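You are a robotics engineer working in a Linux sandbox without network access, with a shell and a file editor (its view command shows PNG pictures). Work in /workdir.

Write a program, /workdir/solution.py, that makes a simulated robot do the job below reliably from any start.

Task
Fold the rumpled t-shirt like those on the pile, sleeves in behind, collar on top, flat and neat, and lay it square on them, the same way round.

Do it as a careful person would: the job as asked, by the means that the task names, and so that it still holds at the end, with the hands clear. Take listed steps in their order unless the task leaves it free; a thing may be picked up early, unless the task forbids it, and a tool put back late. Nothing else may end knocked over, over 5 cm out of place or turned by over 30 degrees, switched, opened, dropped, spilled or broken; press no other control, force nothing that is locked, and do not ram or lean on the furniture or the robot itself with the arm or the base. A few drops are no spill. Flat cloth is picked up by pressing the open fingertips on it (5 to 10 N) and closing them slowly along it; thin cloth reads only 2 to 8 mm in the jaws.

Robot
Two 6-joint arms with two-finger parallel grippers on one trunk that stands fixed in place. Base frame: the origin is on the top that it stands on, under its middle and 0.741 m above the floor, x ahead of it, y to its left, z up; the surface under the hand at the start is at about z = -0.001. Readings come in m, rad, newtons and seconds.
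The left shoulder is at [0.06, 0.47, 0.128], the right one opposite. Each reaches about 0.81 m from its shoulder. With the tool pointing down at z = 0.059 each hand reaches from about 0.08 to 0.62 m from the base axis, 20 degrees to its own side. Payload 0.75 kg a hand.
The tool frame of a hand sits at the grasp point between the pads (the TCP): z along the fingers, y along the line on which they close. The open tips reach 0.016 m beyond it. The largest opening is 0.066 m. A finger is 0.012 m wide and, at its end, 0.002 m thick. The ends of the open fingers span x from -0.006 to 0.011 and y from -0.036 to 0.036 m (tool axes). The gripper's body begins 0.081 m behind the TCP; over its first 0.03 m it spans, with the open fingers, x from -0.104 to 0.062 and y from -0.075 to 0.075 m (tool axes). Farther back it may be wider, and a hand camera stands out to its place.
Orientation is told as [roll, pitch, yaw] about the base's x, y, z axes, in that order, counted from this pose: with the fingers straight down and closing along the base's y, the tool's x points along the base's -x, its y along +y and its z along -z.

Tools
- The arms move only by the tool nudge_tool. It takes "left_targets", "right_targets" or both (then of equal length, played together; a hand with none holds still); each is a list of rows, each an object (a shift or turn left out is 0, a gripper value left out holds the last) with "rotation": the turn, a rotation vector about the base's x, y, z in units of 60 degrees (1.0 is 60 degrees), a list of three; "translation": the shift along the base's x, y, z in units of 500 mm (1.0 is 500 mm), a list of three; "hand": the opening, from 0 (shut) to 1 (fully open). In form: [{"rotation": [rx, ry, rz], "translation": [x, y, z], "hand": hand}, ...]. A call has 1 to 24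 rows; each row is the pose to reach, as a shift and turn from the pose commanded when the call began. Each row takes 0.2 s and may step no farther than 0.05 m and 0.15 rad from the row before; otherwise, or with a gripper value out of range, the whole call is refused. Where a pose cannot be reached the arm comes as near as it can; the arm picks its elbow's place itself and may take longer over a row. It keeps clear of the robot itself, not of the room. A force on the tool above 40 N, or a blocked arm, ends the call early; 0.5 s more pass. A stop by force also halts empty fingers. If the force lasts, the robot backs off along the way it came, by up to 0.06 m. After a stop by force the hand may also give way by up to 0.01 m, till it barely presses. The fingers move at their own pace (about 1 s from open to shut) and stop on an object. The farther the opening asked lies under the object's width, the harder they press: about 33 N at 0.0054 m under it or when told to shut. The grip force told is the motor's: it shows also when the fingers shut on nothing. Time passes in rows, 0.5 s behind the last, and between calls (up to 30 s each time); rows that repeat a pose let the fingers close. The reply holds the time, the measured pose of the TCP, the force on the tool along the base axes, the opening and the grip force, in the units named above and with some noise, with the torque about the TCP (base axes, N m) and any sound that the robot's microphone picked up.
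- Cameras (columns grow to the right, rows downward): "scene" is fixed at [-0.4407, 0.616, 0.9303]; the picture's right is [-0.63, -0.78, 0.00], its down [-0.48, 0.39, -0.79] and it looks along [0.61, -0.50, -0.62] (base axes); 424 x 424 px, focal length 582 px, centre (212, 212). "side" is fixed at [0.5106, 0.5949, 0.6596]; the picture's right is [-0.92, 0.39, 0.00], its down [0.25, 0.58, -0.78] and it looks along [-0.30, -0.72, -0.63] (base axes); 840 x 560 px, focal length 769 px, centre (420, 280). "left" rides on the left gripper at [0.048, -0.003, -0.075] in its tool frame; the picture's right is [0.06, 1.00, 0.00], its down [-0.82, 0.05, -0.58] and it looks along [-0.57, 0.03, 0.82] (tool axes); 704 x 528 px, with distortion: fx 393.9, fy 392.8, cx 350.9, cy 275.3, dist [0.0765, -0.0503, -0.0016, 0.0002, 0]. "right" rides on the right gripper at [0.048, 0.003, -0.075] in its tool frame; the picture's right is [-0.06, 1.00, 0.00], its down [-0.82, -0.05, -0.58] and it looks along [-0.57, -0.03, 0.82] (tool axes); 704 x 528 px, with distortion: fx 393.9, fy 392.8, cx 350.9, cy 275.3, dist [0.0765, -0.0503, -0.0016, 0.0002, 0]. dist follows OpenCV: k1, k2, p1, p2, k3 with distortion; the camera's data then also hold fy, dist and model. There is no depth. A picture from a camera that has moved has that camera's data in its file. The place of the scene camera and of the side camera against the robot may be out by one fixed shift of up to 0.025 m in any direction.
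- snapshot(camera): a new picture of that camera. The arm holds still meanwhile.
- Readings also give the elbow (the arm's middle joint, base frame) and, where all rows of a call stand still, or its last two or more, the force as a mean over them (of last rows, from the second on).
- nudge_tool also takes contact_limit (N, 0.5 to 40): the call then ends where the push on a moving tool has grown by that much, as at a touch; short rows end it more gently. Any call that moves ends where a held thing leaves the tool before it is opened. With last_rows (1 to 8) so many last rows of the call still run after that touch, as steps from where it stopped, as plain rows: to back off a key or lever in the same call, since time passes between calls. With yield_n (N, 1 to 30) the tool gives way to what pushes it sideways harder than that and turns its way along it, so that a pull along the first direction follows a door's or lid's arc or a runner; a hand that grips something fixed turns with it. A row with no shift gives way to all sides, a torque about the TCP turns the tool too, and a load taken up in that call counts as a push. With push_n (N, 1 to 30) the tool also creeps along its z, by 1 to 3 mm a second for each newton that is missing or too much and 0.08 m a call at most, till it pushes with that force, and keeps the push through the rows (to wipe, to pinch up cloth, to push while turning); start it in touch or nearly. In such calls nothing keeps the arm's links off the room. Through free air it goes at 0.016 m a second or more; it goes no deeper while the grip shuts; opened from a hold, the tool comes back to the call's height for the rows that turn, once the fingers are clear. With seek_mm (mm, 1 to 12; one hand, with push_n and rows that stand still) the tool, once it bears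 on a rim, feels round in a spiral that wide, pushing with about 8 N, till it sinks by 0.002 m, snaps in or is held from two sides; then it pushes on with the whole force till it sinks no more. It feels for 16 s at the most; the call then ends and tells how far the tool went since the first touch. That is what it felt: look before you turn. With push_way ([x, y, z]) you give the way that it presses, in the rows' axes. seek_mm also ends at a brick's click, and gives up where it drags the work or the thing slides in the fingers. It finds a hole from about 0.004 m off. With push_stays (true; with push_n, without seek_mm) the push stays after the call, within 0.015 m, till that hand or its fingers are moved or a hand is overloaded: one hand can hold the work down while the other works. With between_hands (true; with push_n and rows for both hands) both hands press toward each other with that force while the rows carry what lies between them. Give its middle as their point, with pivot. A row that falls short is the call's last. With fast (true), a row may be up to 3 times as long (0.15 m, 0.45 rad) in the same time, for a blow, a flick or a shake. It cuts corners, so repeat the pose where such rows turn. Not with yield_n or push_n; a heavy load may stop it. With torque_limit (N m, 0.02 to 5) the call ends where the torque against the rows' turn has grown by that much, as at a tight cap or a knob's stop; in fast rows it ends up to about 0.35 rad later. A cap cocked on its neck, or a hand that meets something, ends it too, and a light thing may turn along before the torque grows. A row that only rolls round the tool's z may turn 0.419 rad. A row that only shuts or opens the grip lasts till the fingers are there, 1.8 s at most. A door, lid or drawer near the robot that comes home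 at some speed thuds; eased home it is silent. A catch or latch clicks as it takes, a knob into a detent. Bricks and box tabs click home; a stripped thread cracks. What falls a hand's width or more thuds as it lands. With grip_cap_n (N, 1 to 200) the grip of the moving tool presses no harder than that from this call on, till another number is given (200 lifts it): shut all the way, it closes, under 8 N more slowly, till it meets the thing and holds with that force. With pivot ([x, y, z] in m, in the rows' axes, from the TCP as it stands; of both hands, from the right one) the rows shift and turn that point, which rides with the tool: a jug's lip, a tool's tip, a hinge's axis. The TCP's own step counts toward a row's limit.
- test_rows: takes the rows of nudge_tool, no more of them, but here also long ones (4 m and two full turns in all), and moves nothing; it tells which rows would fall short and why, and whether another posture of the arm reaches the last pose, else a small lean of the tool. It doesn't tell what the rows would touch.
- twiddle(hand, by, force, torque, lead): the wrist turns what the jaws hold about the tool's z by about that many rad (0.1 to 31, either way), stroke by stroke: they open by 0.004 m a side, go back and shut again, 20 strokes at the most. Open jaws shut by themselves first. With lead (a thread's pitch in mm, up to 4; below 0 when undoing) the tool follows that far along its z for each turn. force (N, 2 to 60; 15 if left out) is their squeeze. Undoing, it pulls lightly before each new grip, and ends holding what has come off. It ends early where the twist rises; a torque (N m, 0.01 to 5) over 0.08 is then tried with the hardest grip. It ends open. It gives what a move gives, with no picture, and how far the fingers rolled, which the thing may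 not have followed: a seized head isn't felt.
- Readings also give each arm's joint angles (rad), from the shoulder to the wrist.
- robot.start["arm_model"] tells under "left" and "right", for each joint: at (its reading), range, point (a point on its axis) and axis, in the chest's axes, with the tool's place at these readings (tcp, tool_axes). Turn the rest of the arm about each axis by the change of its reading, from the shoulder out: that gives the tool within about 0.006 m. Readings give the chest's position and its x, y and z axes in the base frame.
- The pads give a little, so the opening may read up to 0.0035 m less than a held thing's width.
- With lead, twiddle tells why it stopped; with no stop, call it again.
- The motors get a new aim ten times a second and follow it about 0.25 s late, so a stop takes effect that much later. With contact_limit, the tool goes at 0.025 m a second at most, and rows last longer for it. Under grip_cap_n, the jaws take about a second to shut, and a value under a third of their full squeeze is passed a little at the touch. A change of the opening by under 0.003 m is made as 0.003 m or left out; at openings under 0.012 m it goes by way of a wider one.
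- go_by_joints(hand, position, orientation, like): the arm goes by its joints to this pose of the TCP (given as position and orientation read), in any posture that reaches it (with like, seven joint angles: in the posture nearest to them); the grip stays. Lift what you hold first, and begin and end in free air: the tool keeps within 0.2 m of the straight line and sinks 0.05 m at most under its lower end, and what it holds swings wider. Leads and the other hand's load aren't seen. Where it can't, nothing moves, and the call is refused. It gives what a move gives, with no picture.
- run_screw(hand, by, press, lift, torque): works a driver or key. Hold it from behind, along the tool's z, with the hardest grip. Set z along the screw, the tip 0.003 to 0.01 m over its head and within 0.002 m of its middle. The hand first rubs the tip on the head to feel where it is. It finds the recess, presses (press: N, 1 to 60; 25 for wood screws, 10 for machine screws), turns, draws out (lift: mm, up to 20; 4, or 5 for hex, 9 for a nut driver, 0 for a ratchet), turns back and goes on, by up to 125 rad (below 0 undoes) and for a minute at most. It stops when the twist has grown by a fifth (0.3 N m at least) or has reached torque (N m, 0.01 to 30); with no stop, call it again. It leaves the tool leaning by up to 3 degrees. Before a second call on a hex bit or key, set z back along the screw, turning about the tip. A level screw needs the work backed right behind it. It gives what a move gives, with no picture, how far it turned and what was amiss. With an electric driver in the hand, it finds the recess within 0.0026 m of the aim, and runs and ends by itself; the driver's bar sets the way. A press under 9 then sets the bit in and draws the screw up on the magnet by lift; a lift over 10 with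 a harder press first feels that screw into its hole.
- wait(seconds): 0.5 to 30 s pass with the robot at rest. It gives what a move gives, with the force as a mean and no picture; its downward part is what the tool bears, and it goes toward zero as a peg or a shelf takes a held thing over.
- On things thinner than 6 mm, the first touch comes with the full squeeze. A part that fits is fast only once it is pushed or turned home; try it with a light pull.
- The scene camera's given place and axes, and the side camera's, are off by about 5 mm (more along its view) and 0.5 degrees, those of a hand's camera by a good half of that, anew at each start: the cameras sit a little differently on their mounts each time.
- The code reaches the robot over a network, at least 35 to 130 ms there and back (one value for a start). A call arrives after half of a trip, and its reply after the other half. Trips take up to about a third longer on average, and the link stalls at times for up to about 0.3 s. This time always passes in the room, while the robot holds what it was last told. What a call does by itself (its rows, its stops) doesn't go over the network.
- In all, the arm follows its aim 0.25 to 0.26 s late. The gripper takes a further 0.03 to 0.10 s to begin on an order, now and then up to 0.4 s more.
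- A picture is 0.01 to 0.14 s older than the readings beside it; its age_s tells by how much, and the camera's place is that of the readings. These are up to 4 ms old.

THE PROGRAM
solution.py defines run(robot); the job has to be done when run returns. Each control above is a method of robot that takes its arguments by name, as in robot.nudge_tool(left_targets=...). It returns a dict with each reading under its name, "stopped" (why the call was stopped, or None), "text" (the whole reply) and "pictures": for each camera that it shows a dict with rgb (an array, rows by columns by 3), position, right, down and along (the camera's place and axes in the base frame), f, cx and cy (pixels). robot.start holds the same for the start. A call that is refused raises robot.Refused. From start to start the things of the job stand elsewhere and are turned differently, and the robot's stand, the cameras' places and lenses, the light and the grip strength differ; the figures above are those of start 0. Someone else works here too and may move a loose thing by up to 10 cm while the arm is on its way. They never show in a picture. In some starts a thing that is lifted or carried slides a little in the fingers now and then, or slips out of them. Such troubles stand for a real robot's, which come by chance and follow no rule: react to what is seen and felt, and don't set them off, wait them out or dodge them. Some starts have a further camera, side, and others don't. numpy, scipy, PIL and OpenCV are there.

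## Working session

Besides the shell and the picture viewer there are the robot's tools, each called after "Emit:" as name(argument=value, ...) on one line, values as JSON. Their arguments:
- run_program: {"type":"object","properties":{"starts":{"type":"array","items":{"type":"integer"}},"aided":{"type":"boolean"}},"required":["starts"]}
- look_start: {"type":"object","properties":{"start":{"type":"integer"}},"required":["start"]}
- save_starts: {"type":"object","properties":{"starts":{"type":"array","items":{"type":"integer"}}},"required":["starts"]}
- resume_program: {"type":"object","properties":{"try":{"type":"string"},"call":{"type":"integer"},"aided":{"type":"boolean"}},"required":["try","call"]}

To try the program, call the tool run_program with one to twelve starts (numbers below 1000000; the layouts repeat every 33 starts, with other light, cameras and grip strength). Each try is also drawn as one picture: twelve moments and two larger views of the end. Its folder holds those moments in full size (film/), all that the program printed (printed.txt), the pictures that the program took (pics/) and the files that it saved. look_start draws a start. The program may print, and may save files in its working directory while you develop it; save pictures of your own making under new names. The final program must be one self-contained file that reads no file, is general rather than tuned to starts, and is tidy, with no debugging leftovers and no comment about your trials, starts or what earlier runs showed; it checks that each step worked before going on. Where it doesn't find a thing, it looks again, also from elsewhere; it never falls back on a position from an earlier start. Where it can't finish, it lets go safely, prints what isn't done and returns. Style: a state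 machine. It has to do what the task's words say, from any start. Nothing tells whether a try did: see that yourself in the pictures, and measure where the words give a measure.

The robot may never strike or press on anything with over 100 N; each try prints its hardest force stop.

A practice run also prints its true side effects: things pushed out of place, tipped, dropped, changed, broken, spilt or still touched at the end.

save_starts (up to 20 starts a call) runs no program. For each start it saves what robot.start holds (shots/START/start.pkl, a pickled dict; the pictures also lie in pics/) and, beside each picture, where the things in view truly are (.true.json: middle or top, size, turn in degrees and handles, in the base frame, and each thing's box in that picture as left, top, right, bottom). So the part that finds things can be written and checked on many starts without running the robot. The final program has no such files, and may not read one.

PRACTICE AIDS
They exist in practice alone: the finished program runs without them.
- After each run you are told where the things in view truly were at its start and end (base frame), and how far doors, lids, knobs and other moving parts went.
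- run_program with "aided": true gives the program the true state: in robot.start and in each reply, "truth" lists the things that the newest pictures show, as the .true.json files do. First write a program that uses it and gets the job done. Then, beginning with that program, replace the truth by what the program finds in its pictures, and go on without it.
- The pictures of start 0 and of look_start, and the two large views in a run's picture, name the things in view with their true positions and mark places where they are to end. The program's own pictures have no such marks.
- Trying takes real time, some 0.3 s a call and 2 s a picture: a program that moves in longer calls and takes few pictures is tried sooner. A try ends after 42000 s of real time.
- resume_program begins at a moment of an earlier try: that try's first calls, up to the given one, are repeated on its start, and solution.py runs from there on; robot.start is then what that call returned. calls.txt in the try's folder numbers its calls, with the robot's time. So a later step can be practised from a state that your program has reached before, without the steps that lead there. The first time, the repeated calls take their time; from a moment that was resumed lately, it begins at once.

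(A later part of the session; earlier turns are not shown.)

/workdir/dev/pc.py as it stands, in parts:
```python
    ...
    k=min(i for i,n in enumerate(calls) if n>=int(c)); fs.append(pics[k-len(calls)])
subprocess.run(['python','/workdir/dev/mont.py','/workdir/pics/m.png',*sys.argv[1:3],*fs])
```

Emit:
run_program(starts=[1372,8916,4101,1876,7483,7844,2233,7459,2617,9467,5613,9748])

```text
start 1372: the program ran to its end; ended at 1077 s after 502 calls; force stops 0; side effects: none; picture: runs/090_start1372/film.png
truly, at the start (base frame, m): red t-shirt middle [0.109, -0.125, 0.012], its own corners (two of the hem, then the upper outer ends) [[0.16, -0.102, -0.006], [0.105, -0.131, -0.008], [0.077, -0.063, -0.008], [0.154, -0.24, -0.008]], the middle of its top edge [0.064, -0.16, -0.007], 22% lying open
truly, at the end (base frame, m): red t-shirt middle [0.062, 0.224, 0.046], its own corners (two of the hem, then the upper outer ends) [[0.02, 0.128, 0.045], [-0.01, 0.23, 0.049], [0.033, 0.265, 0.039], [0.054, 0.181, 0.035]], the middle of its top edge [-0.048, 0.156, 0.033], 29% lying open; folded red t-shirt middle [0.045, 0.231, 0.022], turned 119.0 degrees; folded red t-shirt middle [0.039, 0.216, 0.001], turned 116.0 degrees
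Done in 19 moves: the t-shirt is within 0.9 cm of the pile's size and 1.1 cm of its edges.

start 8916: the program ran to its end; ended at 552 s after 265 calls; force stops 0; side effects: none; picture: runs/090_start8916/film.png
truly, at the start (base frame, m): red t-shirt middle [0.157, 0.155, 0.012], its own corners (two of the hem, then the upper outer ends) [[0.104, 0.136, -0.007], [0.161, 0.16, -0.008], [0.184, 0.09, -0.009], [0.123, 0.273, -0.008]], the middle of its top edge [0.206, 0.186, -0.008], 22% lying open; folded red t-shirt middle [0.105, -0.216, 0.021], turned -88.0 degrees; folded red t-shirt middle [0.118, -0.207, 0.0], turned -90.0 degrees
truly, at the end (base frame, m): red t-shirt middle [0.094, -0.211, 0.046], its own corners (two of the hem, then the upper outer ends) [[0.182, -0.159, 0.048], [0.178, -0.251, 0.047], [0.094, -0.263, 0.034], [0.141, -0.215, 0.038]], the middle of its top edge [0.213, -0.202, 0.033], 28% lying open; folded red t-shirt middle [0.105, -0.216, 0.021], turned -88.0 degrees; folded red t-shirt middle [0.118, -0.207, 0.0], turned -90.0 degrees
Done in 9 moves: the t-shirt is within 1.1 cm of the pile's size and 0.7 cm of its edges.

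start 4101: the program ran to its end; ended at 484 s after 240 calls; force stops 0; side effects: none; picture: runs/090_start4101/film.png
truly, at the start (base frame, m): red t-shirt middle [0.259, 0.078, 0.016], its own corners (two of the hem, then the upper outer ends) [[0.206, 0.06, -0.003], [0.263, 0.083, -0.004], [0.284, 0.012, -0.005], [0.227, 0.197, -0.004]], the middle of its top edge [0.308, 0.107, -0.004], 22% lying open; folded red t-shirt middle [0.279, -0.26, 0.025], turned -80.0 degrees; folded red t-shirt middle [0.29, -0.248, 0.004], turned -83.0 degrees
truly, at the end (base frame, m): red t-shirt middle [0.26, -0.264, 0.05], its own corners (two of the hem, then the upper outer ends) [[0.332, -0.215, 0.052], [0.33, -0.294, 0.051], [0.308, -0.329, 0.042], [0.297, -0.263, 0.044]], the middle of its top edge [0.384, -0.253, 0.037], 29% lying open; folded red t-shirt middle [0.279, -0.26, 0.025], turned -80.0 degrees; folded red t-shirt middle [0.29, -0.248, 0.004], turned -83.0 degrees
Done in 8 moves: the t-shirt is within 0.8 cm of the pile's size and 1.0 cm of its edges.

start 1876: the program ran to its end; ended at 552 s after 294 calls; force stops 0; side effects: none; picture: runs/090_start1876/film.png
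truly, at the start (base frame, m): red t-shirt middle [0.245, 0.22, 0.019], its own corners (two of the hem, then the upper outer ends) [[0.197, 0.192, 0.0], [0.248, 0.226, -0.001], [0.283, 0.161, -0.002], [0.19, 0.33, -0.002]], the middle of its top edge [0.287, 0.259, -0.001], 22% lying open; folded red t-shirt middle [0.246, -0.245, 0.028], turned -105.0 degrees; folded red t-shirt middle [0.256, -0.249, 0.007], turned -108.0 degrees
truly, at the end (base frame, m): red t-shirt middle [0.23, -0.241, 0.052], its own corners (two of the hem, then the upper outer ends) [[0.324, -0.217, 0.046], [0.292, -0.294, 0.05], [0.216, -0.247, 0.039], [0.29, -0.236, 0.046]], the middle of its top edge [0.347, -0.289, 0.042], 28% lying open; folded red t-shirt middle [0.246, -0.245, 0.028], turned -105.0 degrees; folded red t-shirt middle [0.256, -0.249, 0.007], turned -108.0 degrees
Done in 11 moves: the t-shirt is within 0.9 cm of the pile's size and 0.8 cm of its edges.

start 7483: the program ran to its end; ended at 431 s after 216 calls; force stops 0; side effects: none; picture: runs/090_start7483/film.png
truly, at the start (base frame, m): red t-shirt middle [0.12, -0.113, 0.018], its own corners (two of the hem, then the upper outer ends) [[0.171, -0.091, -0.001], [0.116, -0.119, -0.002], [0.089, -0.051, -0.003], [0.162, -0.229, -0.002]], the middle of its top edge [0.074, -0.148, -0.002], 22% lying open
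truly, at the end (base frame, m): red t-shirt middle [0.155, 0.167, 0.052], its own corners (two of the hem, then the upper outer ends) [[0.058, 0.143, 0.049], [0.098, 0.243, 0.051], [0.172, 0.214, 0.045], [0.113, 0.168, 0.045]], the middle of its top edge [0.037, 0.2, 0.04], 29% lying open; folded red t-shirt middle [0.14, 0.171, 0.028], turned 75.0 degrees; folded red t-shirt middle [0.131, 0.175, 0.006], turned 72.0 degrees
Done in 7 moves: the t-shirt is within 1.2 cm of the pile's size and 0.7 cm of its edges.

start 7844: the program ran to its end; ended at 448 s after 237 calls; force stops 0; side effects: none; picture: runs/090_start7844/film.png
truly, at the start (base frame, m): red t-shirt middle [0.258, -0.117, 0.013], its own corners (two of the hem, then the upper outer ends) [[0.312, -0.105, -0.006], [0.253, -0.122, -0.007], [0.239, -0.05, -0.008], [0.276, -0.239, -0.007]], the middle of its top edge [0.206, -0.142, -0.007], 22% lying open; folded red t-shirt middle [0.202, 0.2, 0.022], turned 55.0 degrees; folded red t-shirt middle [0.193, 0.197, 0.001], turned 52.0 degrees
truly, at the end (base frame, m): red t-shirt middle [0.214, 0.193, 0.049], its own corners (two of the hem, then the upper outer ends) [[0.117, 0.205, 0.046], [0.173, 0.256, 0.05], [0.23, 0.228, 0.034], [0.189, 0.215, 0.06]], the middle of its top edge [0.115, 0.27, 0.035], 26% lying open; folded red t-shirt middle [0.202, 0.2, 0.022], turned 55.0 degrees; folded red t-shirt middle [0.193, 0.197, 0.001], turned 52.0 degrees
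Done in 8 moves: the t-shirt is within 1.0 cm of the pile's size and 0.8 cm of its edges.

start 2233: the program ran to its end; ended at 1217 s after 600 calls; force stops 0; side effects: none; picture: runs/090_start2233/film.png
truly, at the start (base frame, m): red t-shirt middle [0.241, 0.08, 0.012], its own corners (two of the hem, then the upper outer ends) [[0.205, 0.038, -0.007], [0.242, 0.087, -0.008], [0.296, 0.038, -0.009], [0.152, 0.166, -0.008]], the middle of its top edge [0.267, 0.132, -0.008], 22% lying open; folded red t-shirt middle [0.131, -0.26, 0.021], turned -108.0 degrees; folded red t-shirt middle [0.14, -0.257, 0.0], turned -110.0 degrees
truly, at the end (base frame, m): red t-shirt middle [0.114, -0.258, 0.047], its own corners (two of the hem, then the upper outer ends) [[0.21, -0.24, 0.044], [0.179, -0.31, 0.034], [0.085, -0.284, 0.039], [0.177, -0.256, 0.037]], the middle of its top edge [0.225, -0.315, 0.033], 29% lying open; folded red t-shirt middle [0.127, -0.263, 0.021], turned -109.0 degrees; folded red t-shirt middle [0.137, -0.26, 0.0], turned -112.0 degrees
Done in 24 moves: the t-shirt is within 0.8 cm of the pile's size and 0.6 cm of its edges.

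start 7459: the program ran to its end; ended at 2356 s after 1170 calls; force stops 0; side effects: none; picture: runs/090_start7459/film.png
truly, at the start (base frame, m): red t-shirt middle [0.187, 0.11, 0.021], its own corners (two of the hem, then the upper outer ends) [[0.157, 0.064, 0.003], [0.187, 0.117, 0.001], [0.248, 0.076, 0.001], [0.088, 0.184, 0.001]], the middle of its top edge [0.207, 0.164, 0.001], 22% lying open; folded red t-shirt middle [0.301, -0.235, 0.031], turned -109.0 degrees; folded red t-shirt middle [0.309, -0.229, 0.01], turned -111.0 degrees
truly, at the end (base frame, m): red t-shirt middle [0.286, -0.218, 0.055], its own corners (two of the hem, then the upper outer ends) [[0.392, -0.185, 0.049], [0.341, -0.261, 0.055], [0.287, -0.22, 0.048], [0.296, -0.221, 0.043]], the middle of its top edge [0.408, -0.244, 0.043], 28% lying open; folded red t-shirt middle [0.301, -0.234, 0.031], turned -109.0 degrees; folded red t-shirt middle [0.309, -0.229, 0.01], turned -111.0 degrees
Done in 50 moves: the t-shirt is within 2.3 cm of the pile's size and 1.6 cm of its edges.

start 2617: the program ran to its end; ended at 434 s after 233 calls; force stops 0; side effects: none; picture: runs/090_start2617/film.png
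truly, at the start (base frame, m): red t-shirt middle [0.188, 0.238, 0.015], its own corners (two of the hem, then the upper outer ends) [[0.138, 0.214, -0.003], [0.192, 0.244, -0.005], [0.222, 0.177, -0.005], [0.142, 0.352, -0.005]], the middle of its top edge [0.233, 0.274, -0.005], 22% lying open; folded red t-shirt middle [0.206, -0.17, 0.025], turned -62.0 degrees; folded red t-shirt middle [0.211, -0.165, 0.004], turned -64.0 degrees
truly, at the end (base frame, m): red t-shirt middle [0.187, -0.167, 0.05], its own corners (two of the hem, then the upper outer ends) [[0.237, -0.076, 0.047], [0.277, -0.181, 0.05], [0.178, -0.18, 0.043], [0.172, -0.116, 0.036]], the middle of its top edge [0.3, -0.115, 0.037], 29% lying open; folded red t-shirt middle [0.206, -0.17, 0.025], turned -62.0 degrees; folded red t-shirt middle [0.211, -0.165, 0.004], turned -64.0 degrees
Done in 8 moves: the t-shirt is within 0.7 cm of the pile's size and 1.4 cm of its edges.

start 9467: the program ran to its end; ended at 1109 s after 579 calls; force stops 0; side effects: none; picture: runs/090_start9467/film.png
truly, at the start (base frame, m): red t-shirt middle [0.158, 0.103, 0.02], its own corners (two of the hem, then the upper outer ends) [[0.103, 0.097, 0.001], [0.164, 0.107, 0.0], [0.17, 0.034, -0.001], [0.152, 0.226, 0.0]], the middle of its top edge [0.213, 0.122, 0.0], 22% lying open; folded red t-shirt middle [0.061, -0.232, 0.029], turned -118.0 degrees; folded red t-shirt middle [0.071, -0.23, 0.008], turned -121.0 degrees
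truly, at the end (base frame, m): red t-shirt middle [0.044, -0.22, 0.055], its own corners (two of the hem, then the upper outer ends) [[0.139, -0.224, 0.056], [0.094, -0.273, 0.051], [0.011, -0.264, 0.042], [0.091, -0.216, 0.046]], the middle of its top edge [0.146, -0.292, 0.042], 29% lying open; folded red t-shirt middle [0.061, -0.232, 0.029], turned -118.0 degrees; folded red t-shirt middle [0.071, -0.23, 0.008], turned -121.0 degrees
Done in 23 moves: the t-shirt is within 0.5 cm of the pile's size and 0.9 cm of its edges.

start 5613: the program ran to its end; ended at 511 s after 260 calls; force stops 0; side effects: none; picture: runs/090_start5613/film.png
truly, at the start (base frame, m): red t-shirt middle [0.182, -0.033, 0.021], its own corners (two of the hem, then the upper outer ends) [[0.231, -0.007, 0.002], [0.179, -0.039, 0.001], [0.146, 0.027, 0.0], [0.232, -0.146, 0.001]], the middle of its top edge [0.138, -0.071, 0.001], 22% lying open; folded red t-shirt middle [0.319, 0.276, 0.03], turned 62.0 degrees; folded red t-shirt middle [0.31, 0.272, 0.009], turned 59.0 degrees
truly, at the end (base frame, m): red t-shirt middle [0.333, 0.271, 0.055], its own corners (two of the hem, then the upper outer ends) [[0.245, 0.268, 0.056], [0.297, 0.338, 0.061], [0.341, 0.308, 0.042], [0.284, 0.285, 0.053]], the middle of its top edge [0.227, 0.339, 0.042], 29% lying open; folded red t-shirt middle [0.319, 0.276, 0.03], turned 62.0 degrees; folded red t-shirt middle [0.31, 0.272, 0.009], turned 59.0 degrees
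Done in 9 moves: the t-shirt is within 0.3 cm of the pile's size and 0.3 cm of its edges.

start 9748: the program ran to its end; ended at 434 s after 231 calls; force stops 0; side effects: none; picture: runs/090_start9748/film.png
truly, at the start (base frame, m): red t-shirt middle [0.165, -0.119, 0.02], its own corners (two of the hem, then the upper outer ends) [[0.22, -0.125, 0.001], [0.158, -0.122, 0.0], [0.168, -0.049, -0.001], [0.143, -0.24, 0.0]], the middle of its top edge [0.107, -0.125, 0.0], 22% lying open
truly, at the end (base frame, m): red t-shirt middle [0.147, 0.171, 0.054], its own corners (two of the hem, then the upper outer ends) [[0.066, 0.114, 0.047], [0.074, 0.213, 0.056], [0.139, 0.215, 0.043], [0.109, 0.145, 0.041]], the middle of its top edge [0.024, 0.16, 0.042], 30% lying open; folded red t-shirt middle [0.133, 0.174, 0.029], turned 98.0 degrees; folded red t-shirt middle [0.122, 0.163, 0.008], turned 96.0 degrees
Done in 8 moves: the t-shirt is within 1.7 cm of the pile's size and 1.4 cm of its edges.
```

```bash
cd /workdir && cmp solution.py dev/solution_090.py && ls runs/090_start1372 runs/090_start1372/film && ls runs/090_start1372/pics | tail -10 && cat dev/mont.py
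```

```text
runs/090_start1372:
calls.txt
film
film.png
pics
printed.txt
solution.py

runs/090_start1372/film:
00_0s.png
01_40s.png
02_74s.png
03_122s.png
04_177s.png
05_249s.png
06_355s.png
07_442s.png
08_618s.png
09_867s.png
10_961s.png
11_1077s.png
534_left.json
534_left.png
547_left.json
547_left.png
549_left.json
549_left.png
551_left.json
551_left.png
553_left.json
553_left.png
import sys,cv2,numpy as np,os
# mont.py out cols width files...
out,cols,w=sys.argv[1],int(sys.argv[2]),int(sys.argv[3]); ims=[]
for f in sys.argv[4:]:
    im=cv2.imread(f)
    if im is None: continue
    im=cv2.resize(im,(w,int(im.shape[0]*w/im.shape[1])),interpolation=cv2.INTER_AREA if im.shape[1]>w else cv2.INTER_CUBIC)
    t=f.replace('runs/','').replace('pics/','').replace('start','s').replace('.png','').replace('.jpg','')
    cv2.putText(im,t,(3,14),0,0.45,(0,0,0),3);cv2.putText(im,t,(3,14),0,0.45,(0,255,255),1); ims.append(im)
rows=[]
for r in range(0,len(ims),cols):
    R=ims[r:r+cols]; h=max(i.shape[0] for i in R)
    R=[np.pad(i,((0,h-i.shape[0]),(0,0),(0,0))) for i in R]; R+=[R[0]*0]*(cols-len(R)); rows.append(np.hstack(R))
cv2.imwrite(out,np.vstack(rows))
```

View /workdir/runs/090_start7459/film.png

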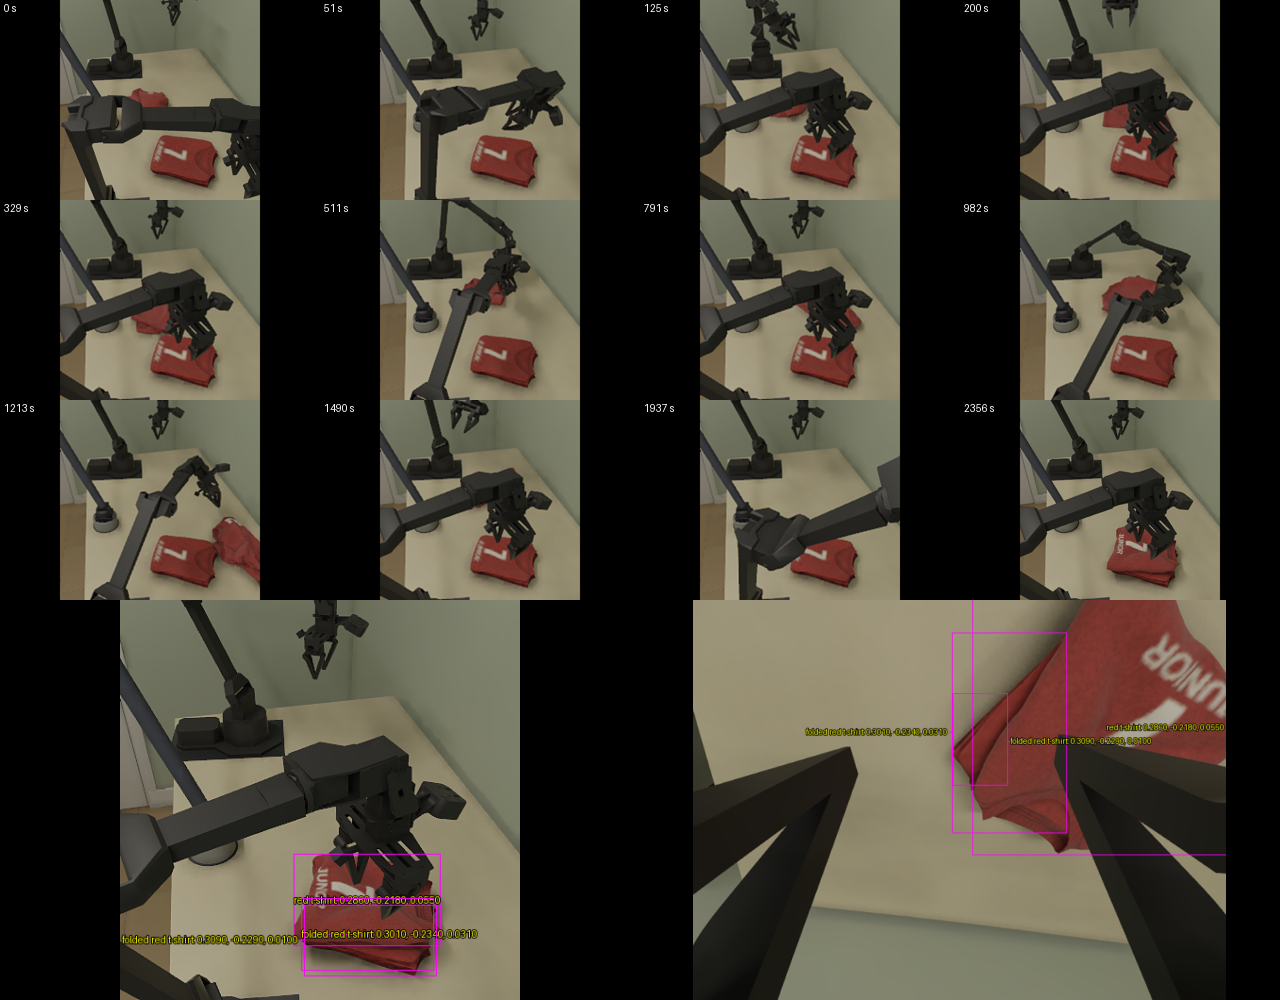

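```bash
cd /workdir && for s in 1372 8916 4101 1876 7483 7844 2233 7459 2617 9467 5613 9748; do echo $s $(ls runs/090_start$s/pics/*.png | wc -l) $(ls runs/090_start$s/pics | grep png | sort -n | tail -5); done; tail -12 runs/090_start1372/calls.txt | cut -c1-150; cat runs/090_start1372/pics/553_left.json; sed -n '/^class Stack/,$p' src/f_shirt.py; grep -n "def look_at_pile" -A22 src/e_look.py
```

```text
1372 139 534_left.png 547_left.png 549_left.png 551_left.png 553_left.png
8916 79 286_left.png 298_right.png 300_right.png 303_right.png 305_right.png
4101 74 260_left.png 273_right.png 275_right.png 277_right.png 279_right.png
1876 89 314_left.png 328_right.png 330_right.png 333_right.png 335_right.png
7483 69 231_left.png 243_left.png 245_left.png 249_left.png 251_left.png
7844 74 256_left.png 268_left.png 270_left.png 272_left.png 274_left.png
2233 170 638_left.png 650_right.png 652_right.png 654_right.png 656_right.png
7459 318 1219_left.png 1232_right.png 1234_right.png 1237_right.png 1239_right.png
2617 73 251_left.png 263_right.png 265_right.png 267_right.png 269_right.png
9467 161 614_left.png 627_right.png 629_right.png 631_right.png 633_right.png
5613 80 280_left.png 293_left.png 295_left.png 297_left.png 300_left.png
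9748 73 247_left.png 261_left.png 263_left.png 265_left.png 267_left.png
491 1066.8 s nudge_tool
492 1067.6 s go_by_joints
493 1068.4 s go_by_joints
494 1071.0 s nudge_tool
495 1071.0 s snapshot
496 1072.2 s nudge_tool
497 1072.3 s snapshot
498 1073.7 s nudge_tool
499 1073.8 s snapshot
500 1075.0 s nudge_tool
501 1075.0 s snapshot
502 1077.2 s nudge_tool
{"position": [0.1322, 0.2168, 0.3917], "right": [-0.4921, 0.8698, 0.0355], "down": [0.8704, 0.4909, 0.0364], "along": [0.0143, 0.0488, -0.9987], "f": 393.9, "cx": 350.9, "cy": 275.3, "fy": 392.8, "dist": [0.0765, -0.0503, -0.0016, 0.0002, 0], "model": "radial", "age_s": 0.099}class Stack:
    """The topmost shirt of the pile, measured against the pile as that was before."""

    def __init__(self, views, pile):
        self.views, self.pile = views, pile
        self.grid = grid = Grid(pile.centre - 0.2, pile.centre + 0.2, 0.002)
        self.rise = max(np.arange(-0.008, 0.06, 0.004), key=self.agreement)
        cloth, _, pale = self.votes(self.rise)
        self.printed = pale / np.maximum(cloth, 1) * (pile.outside(grid.points()) < 0.01)
        print_share = self.printed.sum() * grid.step ** 2 / pile.print_area
        self.bare = self.rise < 0.006 and print_share > 0.85
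        cloth, bare, _ = self.votes(0.02)
        hulls = blobs(grow(grow((cloth > 1) & (bare == 0), -2), 2))
        self.flat = bool(hulls) and 0.01 < self.rise < 0.05 and print_share > 0.6
        self.line = pile.local(outline_of(hulls[0], grid)) if hulls else None

    def votes(self, rise):
        """How many views show cloth, no cloth, and print, when they are cast on a plane above the pile."""
        mosaics = [Mosaic([view], self.grid, self.pile.top + rise) for view in self.views]
        solid = [ndimage.binary_fill_holes(grow(grow(mosaic.red, 6), -6)) for mosaic in mosaics]
        return np.sum([(cloth, grow(mosaic.seen, -4) & ~cloth, grow(cloth, -3) & mosaic.seen & ~mosaic.red)
                       for cloth, mosaic in zip(solid, mosaics)], 0)

    def agreement(self, rise):
        pale = self.votes(rise)[2]
        return (pale ** 2).sum() / (pale.sum() + 50)

    def collar_offset(self):
        """How far beside the pile's middle line the print's axis meets the collar."""
        places = self.pile.local(self.grid.points()).reshape(-1, 2)
        middle = np.average(places, 0, self.printed.ravel())
        axis = np.average(places, 0, self.printed.ravel() * (places[:, 1] > middle[1])) - middle
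        return middle[0] + 0.12 * unit(axis)[0]

    def misplacement(self):
        """How far the shirt lies to the left and ahead of where it should, and by how much it is turned."""
        if not self.flat:
            return np.zeros(3)
        middle = (self.line.min(0) + self.line.max(0)) / 2
        return np.r_[middle, (self.collar_offset() - middle[0]) / self.pile.size[1]]

    def excess(self):
        """How far the shirt reaches beyond the pile: [[at its right side, its fold], [its left side, its collar]]."""
        return np.array([-self.line.min(0), self.line.max(0)]) - self.pile.size / 2 - EDGE_ROUNDING

    def worst_flaw(self):
        """The worst flaw as a share of what is allowed, and in words."""
        if not self.flat:
            return np.inf, "its front does not lie flat on top"
        line, excess = self.line, self.excess()
        u, v = (line - self.misplacement()[:2]).T
        flaws = [(abs(excess.sum(0)).max() / TOLERANCE, "it has not the size of the others"),
                 (abs(excess).max() / TOLERANCE, "it does not lie square on the others"),
                 (abs(self.collar_offset()) / TOLERANCE, "its collar is not in the middle"),
                 (max(bulge(v, u), bulge(v, -u), bulge(u, -v)) / MOST_BULGE, "a part of it sticks out")]
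        DEV.log('stack', round(self.rise * 1e3), *np.round(excess * 1e3), np.round(np.ptp(line, axis=0) * 1e3), round(self.collar_offset() * 1e3), np.round(np.array([bulge(v, u), bulge(v, -u), bulge(u, -v)]) * 1e3), round(max(flaws)[0], 2))  #DEV
        return max(flaws)


def bulge(along, out):
    """How far a centred outline stands out beyond the straight run of the edge that faces `out`."""
    stations = along.max() * np.linspace(-0.95, 0.95, 31)
    edge = np.array([out[abs(along - station) < 0.003].max() for station in stations])
    run = (abs(stations) < 0.85 * along.max()) & (edge > np.median(edge) - 0.012)
    return (edge - np.polyval(np.polyfit(stations[run], edge[run], 1), stations)).max()


72:    def look_at_pile(self):
73-        pile = self.room.pile
74-        spots = [pile.frame(u, v) for u, v in ((0.05, 0.07), (-0.05, 0.07), (-0.05, -0.07), (0.05, -0.07))]
75-        views = self.views_over(spots, heading(pile.up), 0.4)
76-        self.rest(self.arms)
77-        return views
78-
79-    def measure_pile(self):
80-        """Find the pile again: from close by where it was, else in pictures of the whole table. Tells whether it was."""
81-        before, views = self.room.pile, self.look_at_pile()
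82-        pile = find_pile(views, before.top, before)
83-        if pile is None or norm(pile.centre - before.centre) > 0.03:
84-            pile = find_pile(views + self.overview(), before.top, before)
85-        self.room.pile = pile or before
86-        return pile is not None
87-
88-    def map_room(self, views):
89-        mosaic = Mosaic(views, Grid(*WORK_AREA, 0.004), self.room.table)
90-        edges = find_edges(mosaic)
91-        self.room.edges = [(normal, offset) for normal, offset, _ in edges]
92-        self.room.walls = [(normal, offset) for normal, offset, wall in edges if wall]
93-        points = mosaic.grid.points()
94-        return points[grow(mosaic.red, -2) & (self.room.on_table(points) > 0) & (abs(points[..., 1]) < 0.55)]
```

```bash
cd /workdir/dev && cat > fv.py <<'EOF'
import sys,glob,json,cv2,numpy as np
# fv.py RUN which(-1..-4) cols starts : crops of final pile views
run=sys.argv[1]; ks=[int(k) for k in sys.argv[2].split(',')]; cols=int(sys.argv[3]); ims=[]
for s in sys.argv[4:]:
    fs=sorted(glob.glob(f'/workdir/runs/{run}_start{s}/pics/*.png'),key=lambda f:int(f.split('/')[-1].split('_')[0]))
    for k in ks:
        im=cv2.imread(fs[k]); b,g,r=[im[...,i].astype(float) for i in range(3)]
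        m=((r>1.5*g)&(r>1.5*b)&(r>40)).astype(np.uint8); m=cv2.morphologyEx(m,cv2.MORPH_OPEN,np.ones((5,5)))
        n,l,st,c=cv2.connectedComponentsWithStats(m); i=1+np.argmax(st[1:,4]/(60+np.hypot(*(c[1:]-[352,240]).T)))
        cx,cy=c[i]; S=400; z=S/380
        o=cv2.warpAffine(im,np.array([[z,0,S/2-z*cx],[0,z,S/2-z*cy]]),(S,S),flags=cv2.INTER_CUBIC)
        gain=150/np.median(r[l==i]); o=np.clip(o*gain,0,255).astype(np.uint8)
        t=f'{s} {k}'; cv2.putText(o,t,(3,16),0,0.55,(0,0,0),3);cv2.putText(o,t,(3,16),0,0.55,(0,255,255),1); ims.append(o)
ims+=[ims[0]*0]*(-len(ims)%cols)
cv2.imwrite('/workdir/pics/m.png',np.vstack([np.hstack(ims[i:i+cols]) for i in range(0,len(ims),cols)]))
EOF
python3 fv.py 090 -1 4 1372 8916 4101 1876 7483 7844 2233 7459 2617 9467 5613 9748
```

```text
(no output)
```

View /workdir/pics/m.png

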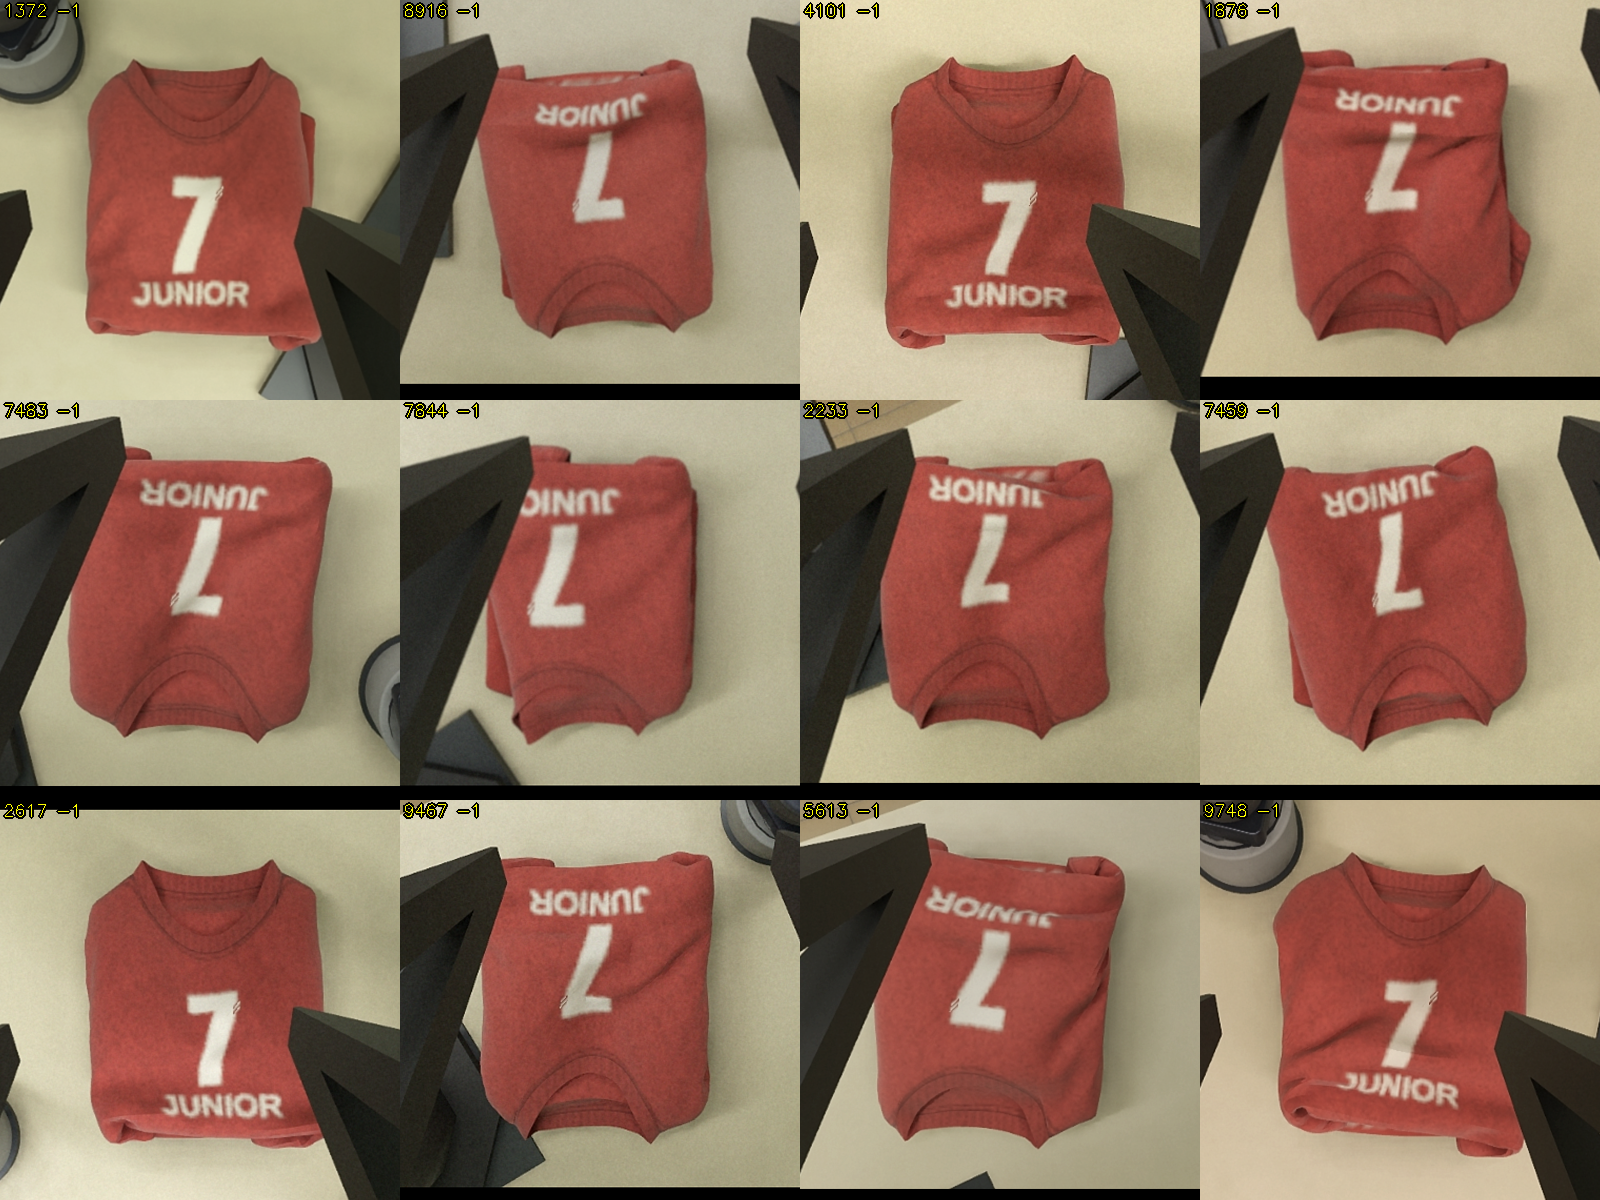

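```bash
cd /workdir/dev && python3 fv.py 090 -5,-4,-3,-2 4 1876 7844 7459 9748
```

```text
(no output)
```

View /workdir/pics/m.png

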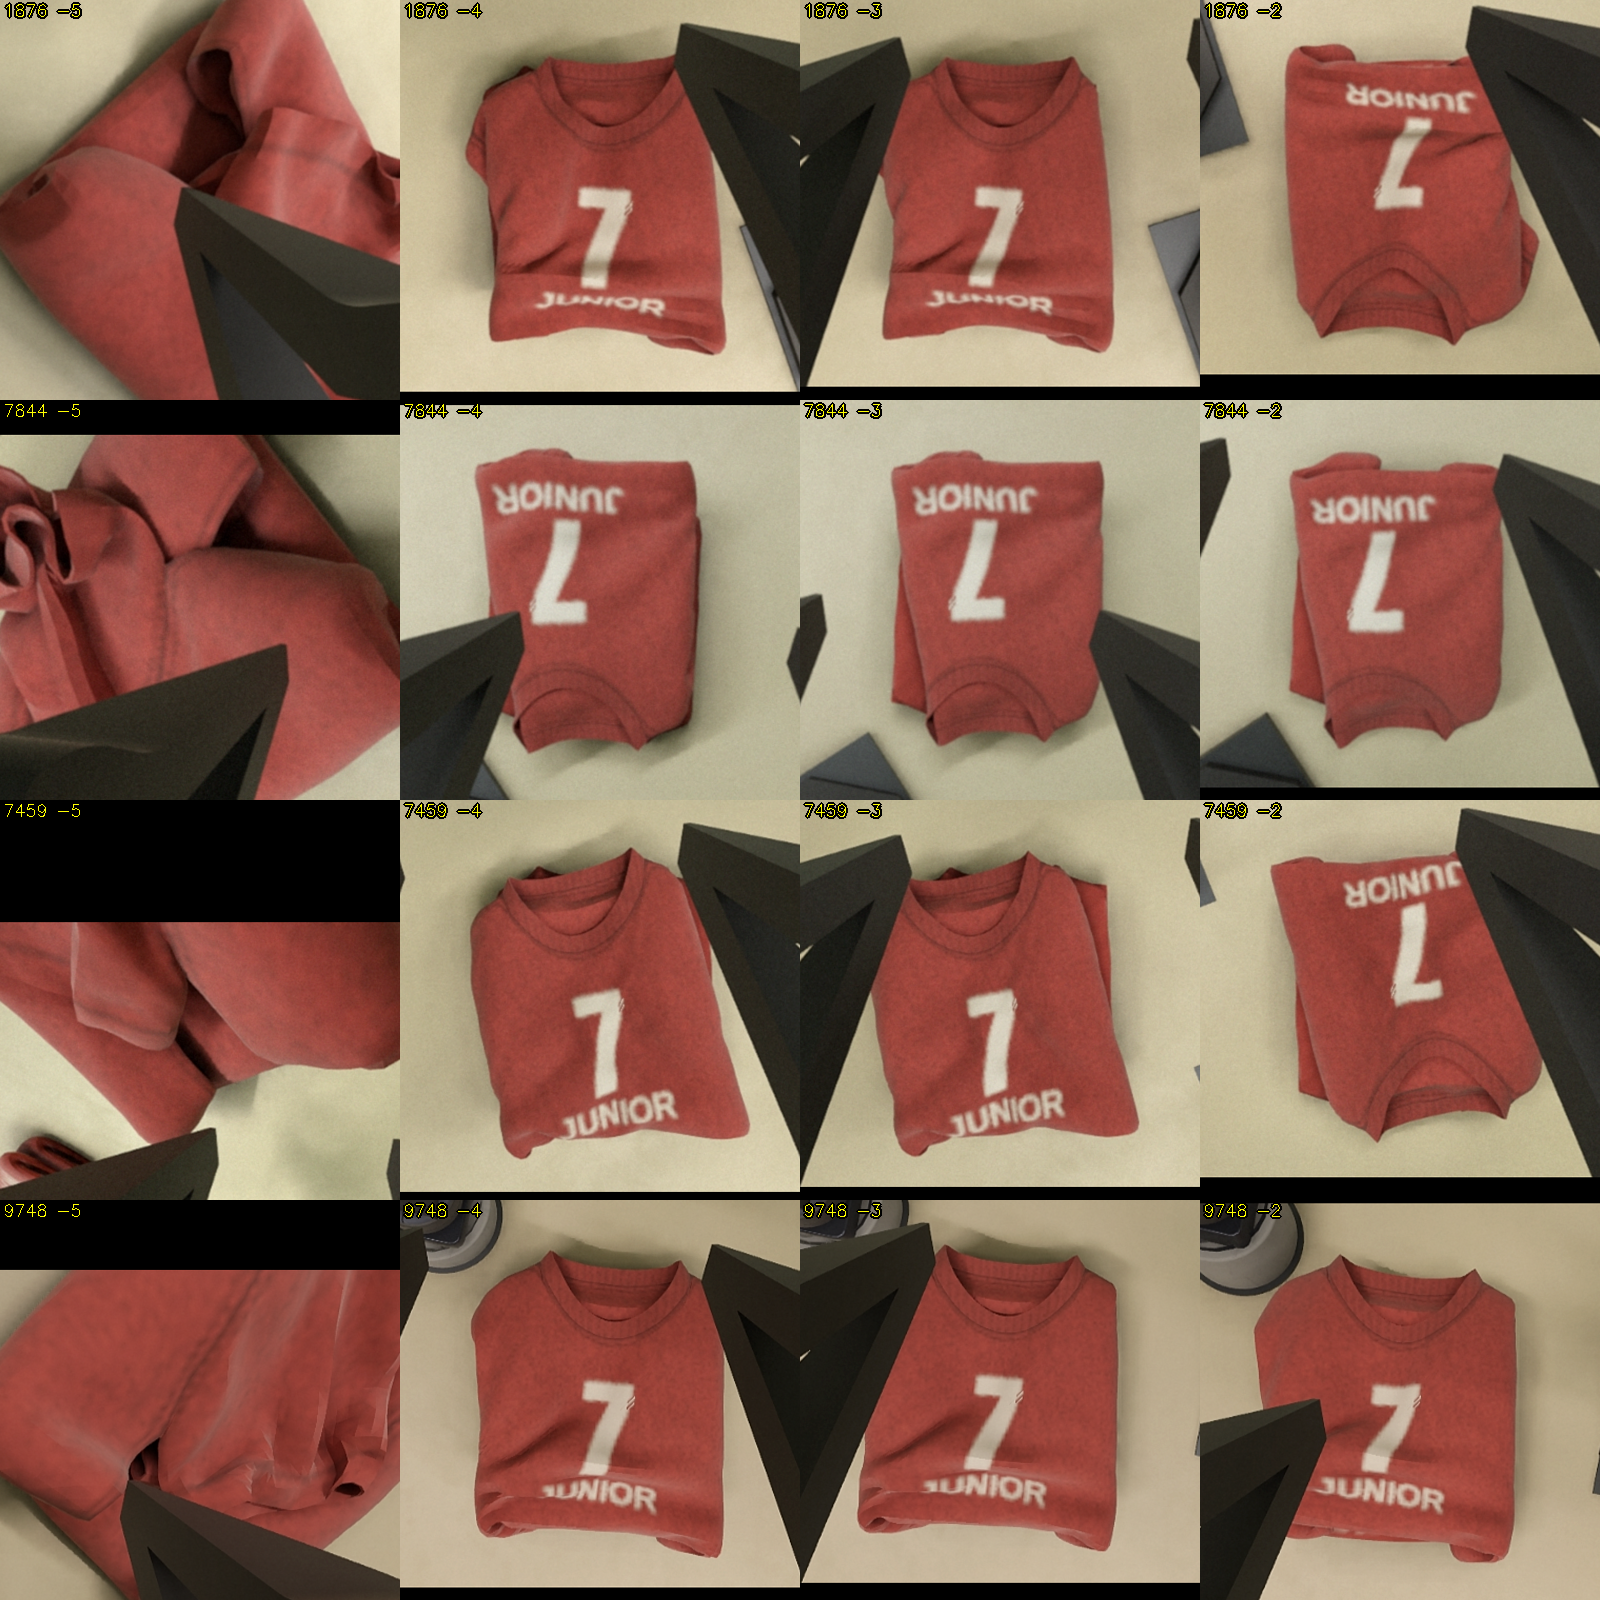

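```bash
cd /workdir/dev && cat > tr090.py <<'EOF'
import numpy as np
D={1372:([.062,.224,.046],[-.048,.156,.033],[.045,.231,.022],119),8916:([.094,-.211,.046],[.213,-.202,.033],[.105,-.216,.021],-88),
4101:([.26,-.264,.05],[.384,-.253,.037],[.279,-.26,.025],-80),1876:([.23,-.241,.052],[.347,-.289,.042],[.246,-.245,.028],-105),
7483:([.155,.167,.052],[.037,.2,.04],[.14,.171,.028],75),7844:([.214,.193,.049],[.115,.27,.035],[.202,.2,.022],55),
2233:([.114,-.258,.047],[.225,-.315,.033],[.127,-.263,.021],-109),7459:([.286,-.218,.055],[.408,-.244,.043],[.301,-.234,.031],-109),
2617:([.187,-.167,.05],[.3,-.115,.037],[.206,-.17,.025],-62),9467:([.044,-.22,.055],[.146,-.292,.042],[.061,-.232,.029],-118),
5613:([.333,.271,.055],[.227,.339,.042],[.319,.276,.03],62),9748:([.147,.171,.054],[.024,.16,.042],[.133,.174,.029],98)}
for s,(m,t,p,a) in D.items():
    a=np.radians(a+90); up=np.array([np.cos(a),np.sin(a)]); le=np.array([-up[1],up[0]])
    f=lambda x:np.r_[(np.array(x)-p)[:2]@le,(np.array(x)-p)[:2]@up,x[2]-p[2]]*1e3
    M,T=f(m),f(t); print(s,'middle',M.round(),'neck',T.round(),'turn',np.degrees(np.arctan2(*(T-M)[:2])).round(1))
EOF
python3 tr090.py; cat hm.py; cat ../src/dev.py; ls ../runs/089_start125/*.pkl | tail -2
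```

```text
1372 middle [ 14. -11.  24.] neck [ 21. 118.  11.] turn 2.7
8916 middle [  5. -11.  25.] neck [ 10. 108.  12.] turn 2.3
4101 middle [ -1. -19.  25.] neck [-11. 105.  12.] turn -4.9
1876 middle [ -0. -16.  24.] neck [-16. 109.  14.] turn -7.3
7483 middle [ -0. -16.  24.] neck [ -1. 107.  12.] turn -0.6
7844 middle [ -1. -14.  27.] neck [ -7. 111.  13.] turn -2.9
2233 middle [  0. -14.  26.] neck [-17. 110.  12.] turn -8.2
7459 middle [ 10. -19.  24.] neck [ 25. 104.  12.] turn 7.0
2617 middle [ 12. -15.  25.] neck [  4. 109.  12.] turn -3.3
9467 middle [  3. -21.  26.] neck [-13. 103.  13.] turn -7.2
5613 middle [ -2. -15.  25.] neck [-12. 111.  12.] turn -4.7
9748 middle [  5. -13.  25.] neck [ -1. 110.  13.] turn -2.9
from off import *
# hm.py cols files : height maps by plane sweep, in the pile's frame (or packet's)
def sweep(V,g,zs,win=5):
    best=[];cols=[]
    for z in zs:
        ims=[];ws=[];cs=[]
        for v in V:
            rgb,free=v.from_above(g,z); a=np.log(rgb.astype('f4').sum(2)+20); a=cv2.GaussianBlur(a,(0,0),0.8)-cv2.GaussianBlur(a,(0,0),4)
            a/=np.sqrt(cv2.GaussianBlur(a*a,(0,0),4))+0.004; ims.append(a); ws.append(grow(free,-6).astype('f4')); cs.append(rgb/v.table_colour())
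        ims=np.array(ims);ws=np.array(ws);n=ws.sum(0);s=(ims*ws).sum(0);q=(ims*ims*ws).sum(0)
        best.append(cv2.GaussianBlur(s*s-q,(0,0),win)/(cv2.GaussianBlur(n*(n-1),(0,0),win)+0.5)); cols.append((np.array(cs)*ws[...,None]).sum(0)/(n[...,None]+1e-6))
    B=ndimage.gaussian_filter1d(np.array(best),1,axis=0); B=B+np.array([cv2.GaussianBlur(b,(0,0),12) for b in B])
    k=cv2.medianBlur(B.argmax(0).astype('u1'),9); return zs[k],np.take_along_axis(np.array(cols),k[None,...,None].astype(int),0)[0]
class RG(Grid):
    def __init__(s,c,up,half,step): Grid.__init__(s,(-half,-half*0.85),(half,half*0.85),step); s.f=Frame(c,up)
    def points(s): p=Grid.points(s); return s.f(p[...,1],p[...,0])
    def px(s,p): u,v=s.f.local(np.array(p[:2])); return px(s,(v,u))
if __name__=='__main__':
  A=[];B=[]
  for f in sys.argv[2:]:
    E,V,st=loadst(f); P=E.room.pile; g=RG(P.centre,P.up,0.15,0.001); z0=0.03
    if st['tag']!='end':
        F=Folded(Sight(V,E.room,0.012),st['job']['memory']['collar_way']); g=RG(F.frame(0,0.11),F.frame.up,0.15,0.001); z0=0
    H,C=sweep(V,g,E.room.table+np.arange(0,z0+0.07,0.002))
    im=np.clip(C*220,0,255).astype('u1').copy(); h=cv2.applyColorMap(np.clip((H-E.room.table-z0)/0.07*255,0,255).astype('u1'),cv2.COLORMAP_TURBO)[...,::-1].copy()
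    for i in (im,h):
        cv2.rectangle(i,px(g,(0.1145,0.0945)),px(g,(-0.1145,-0.0945)),(0,0,0))
    if st['truth']: cv2.polylines(im,[np.array([g.px(p) for p in st['truth']['corners']])],True,(0,0,255))
    A.append(label(im,f.split('runs/')[-1].replace('_start',' s')[:-4]+' %d'%(st['truth']['top_z']*1e3-E.room.table*1e3 if st['truth'] else 0)));B.append(h)
  tile(A+B*(sys.argv[1][0]!="+"),int(sys.argv[1]))
import os
os.environ['OPENBLAS_NUM_THREADS'] = '1'
import pickle, time, numpy as np
np.set_printoptions(precision=3, suppress=True, linewidth=200)
class DEV:
    t0 = time.time(); n = 0; truth = None; k = 0; quiet = False
    @staticmethod
    def log(*a):
        if DEV.quiet: return
        if os.environ.get('OFFLINE'): return print(*a)
        with open('log.txt', 'a') as f: print(f'[{time.time()-DEV.t0:.0f} c{DEV.n}]', *a, file=f)
    @staticmethod
    def call(rig, batch, options):
        r = rig.reply
        extra = [l for l in r['text'].split('\n') if not l.startswith(('left_', 'right_', 'chest', 'time_s'))]
        with open('moves.txt', 'a') as f:
            print(f'[{time.time()-DEV.t0:.0f} c{DEV.n}] t', r['time_s'], len(next(iter(batch.values()))), options, *[f"| {a.name[0]} {a.commanded[0]} err {np.round(1e3*(np.array(r[a.name+'_position'])-a.commanded[0]))} F {r[a.name+'_wrist_force']} op {a.hand:.2f} {r[a.name+'_opening']} {r[a.name+'_finger_force']}" for a in batch], *extra, file=f)
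    @staticmethod
    def save(name, obj):
        if os.environ.get('OFFLINE'): return
        with open(name + '.pkl', 'wb') as f: pickle.dump(obj, f)
    @staticmethod
    def views(views):
        import cv2
        return [({k: (cv2.imencode('.png', v)[1] if k == 'rgb' else v) for k, v in w.picture.items()}, w.arm.name, w.joints, w.arm.offsets, w.arm.mount) for w in views]
    @staticmethod
    def shots(rig, arms):
        for a in arms: rig.robot.snapshot(camera=a if isinstance(a, str) else a.name)
    @staticmethod
    def hover(now, before, changed):
        import cv2
        t = (now.seen * (2.0 * now.red - 1))[10:-10, 10:-10].astype('f4'); s = cv2.matchTemplate((2.0 * before - 1).astype('f4'), t, cv2.TM_CCORR)
        s -= 6 * np.hypot(*(np.indices(s.shape) - 10)); DEV.log('hover shift mm', 2 * (np.array(np.unravel_index(s.argmax(), s.shape)) - 10), 'changed cm2', changed.sum() * 0.04)
    @staticmethod
    def mark(rig, tag, views=None, **more):
        DEV.k += 1
        st = dict(n=DEV.n, tag=tag, room=rig.room.__dict__ | {'pile': rig.room.pile and rig.room.pile.__dict__}, arms=[a.__dict__ for a in rig.arms], reply={k: v for k, v in rig.reply.items() if k != 'pictures'}, truth=DEV.truth, views=views and DEV.views(views), **more)
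        DEV.save(f'st{DEV.k:02d}', st); DEV.log('MARK', DEV.k, tag, 't', rig.reply['time_s'])
    @staticmethod
    def restore(rig, st):
        rig.room.__dict__.update(st['room']); p = Packet.__new__(Packet); p.__dict__.update(st['room']['pile']); rig.room.pile = p
        for a, d in zip(rig.arms, st['arms']): a.__dict__.update(d)
        rig.reply = st['reply']; DEV.truth = st['truth']; DEV.n = st['n']
        import cv2
        return [View(dict(p, rgb=cv2.imdecode(p['rgb'], 1)), rig.arms[n == 'right'], q) for p, n, q, _, _ in st['views'] or []]
    @staticmethod
    def resume(rig):
        import glob
        if not rig.robot.start['time_s']: return None, None
        for f in sorted(glob.glob('/workdir/runs/*_start' + os.getcwd().split('_start')[-1].split('_')[0] + '/st*.pkl'))[::-1]:
            st = pickle.load(open(f, 'rb'))
            if abs(st['reply']['time_s'] - rig.robot.start['time_s']) < 0.15:
                DEV.k = int(f[-6:-4]); V = DEV.restore(rig, st); DEV.log('resumed', f); return V, st
        raise RuntimeError('no state at %s' % rig.robot.start['time_s'])
    stop_at = None; max_moves = 14; forced = 0; once = True
    @staticmethod
    def force(): DEV.forced -= 1; return DEV.forced >= 0
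    @staticmethod
    def job(j): return dict(memory=dict(j.memory.__dict__, site=j.memory.site and j.memory.site.__dict__), height=j.sight and j.sight.height, **{k: getattr(j, k) for k in ('moves', 'hangs')})
    @staticmethod
    def adopt(j, V, st):
        d = dict(st['job']); j.memory.__dict__.update(d.pop('memory')); h = d.pop('height'); j.__dict__.update(d); j.rate_sites()
        if st['tag'] == 'end': return j.check_pile
        j.sight = Sight(V, j.room, h); m = j.memory
        if m.collar_way is not None: m.site = Frame(**m.site) if m.site else Folded(j.sight, m.collar_way).frame
        return j.judge
    @staticmethod
    def first_state(j):
        V, st = DEV.resume(j)
        return st and DEV.adopt(j, V, st)
    @staticmethod
    def enough(j): return j.moves > DEV.max_moves
    @staticmethod
    def plan(plan, cost):
        DEV.log('plan', round(cost, 2), plan and [(r.arm.name, round(float(r.cost), 2), r.hold.track[0, :2], r.hold.track[-1, :2], len(r.joints)) for r in plan])
        if os.environ.get('OFFLINE') and plan: DEV.last = plan; raise StopAsyncIteration
        if plan: DEV.save(f'plan{DEV.k:02d}', [(r.arm.name, r.hold.inward, r.hold.track, r.joints) for r in plan])
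    class Spy:
        def __init__(s, robot):
            s._r = robot; s.start = robot.start; s.Refused = robot.Refused; s._see(robot.start)
        def _see(s, r):
            for t in r.get('truth') or []:
                if t['name'] == 'red t-shirt': DEV.truth = t
        def __getattr__(s, k):
            def f(**kw):
                r = getattr(s._r, k)(**kw); DEV.n += 1; s._see(r); return r
            return f
    @staticmethod
    def guard(f):
        def g(robot):
            try: f(DEV.Spy(robot))
            except Exception:
                import traceback; DEV.log('CRASH', traceback.format_exc()); print('CRASH')
        return g
../runs/089_start125/st08.pkl
../runs/089_start125/st09.pkl
```

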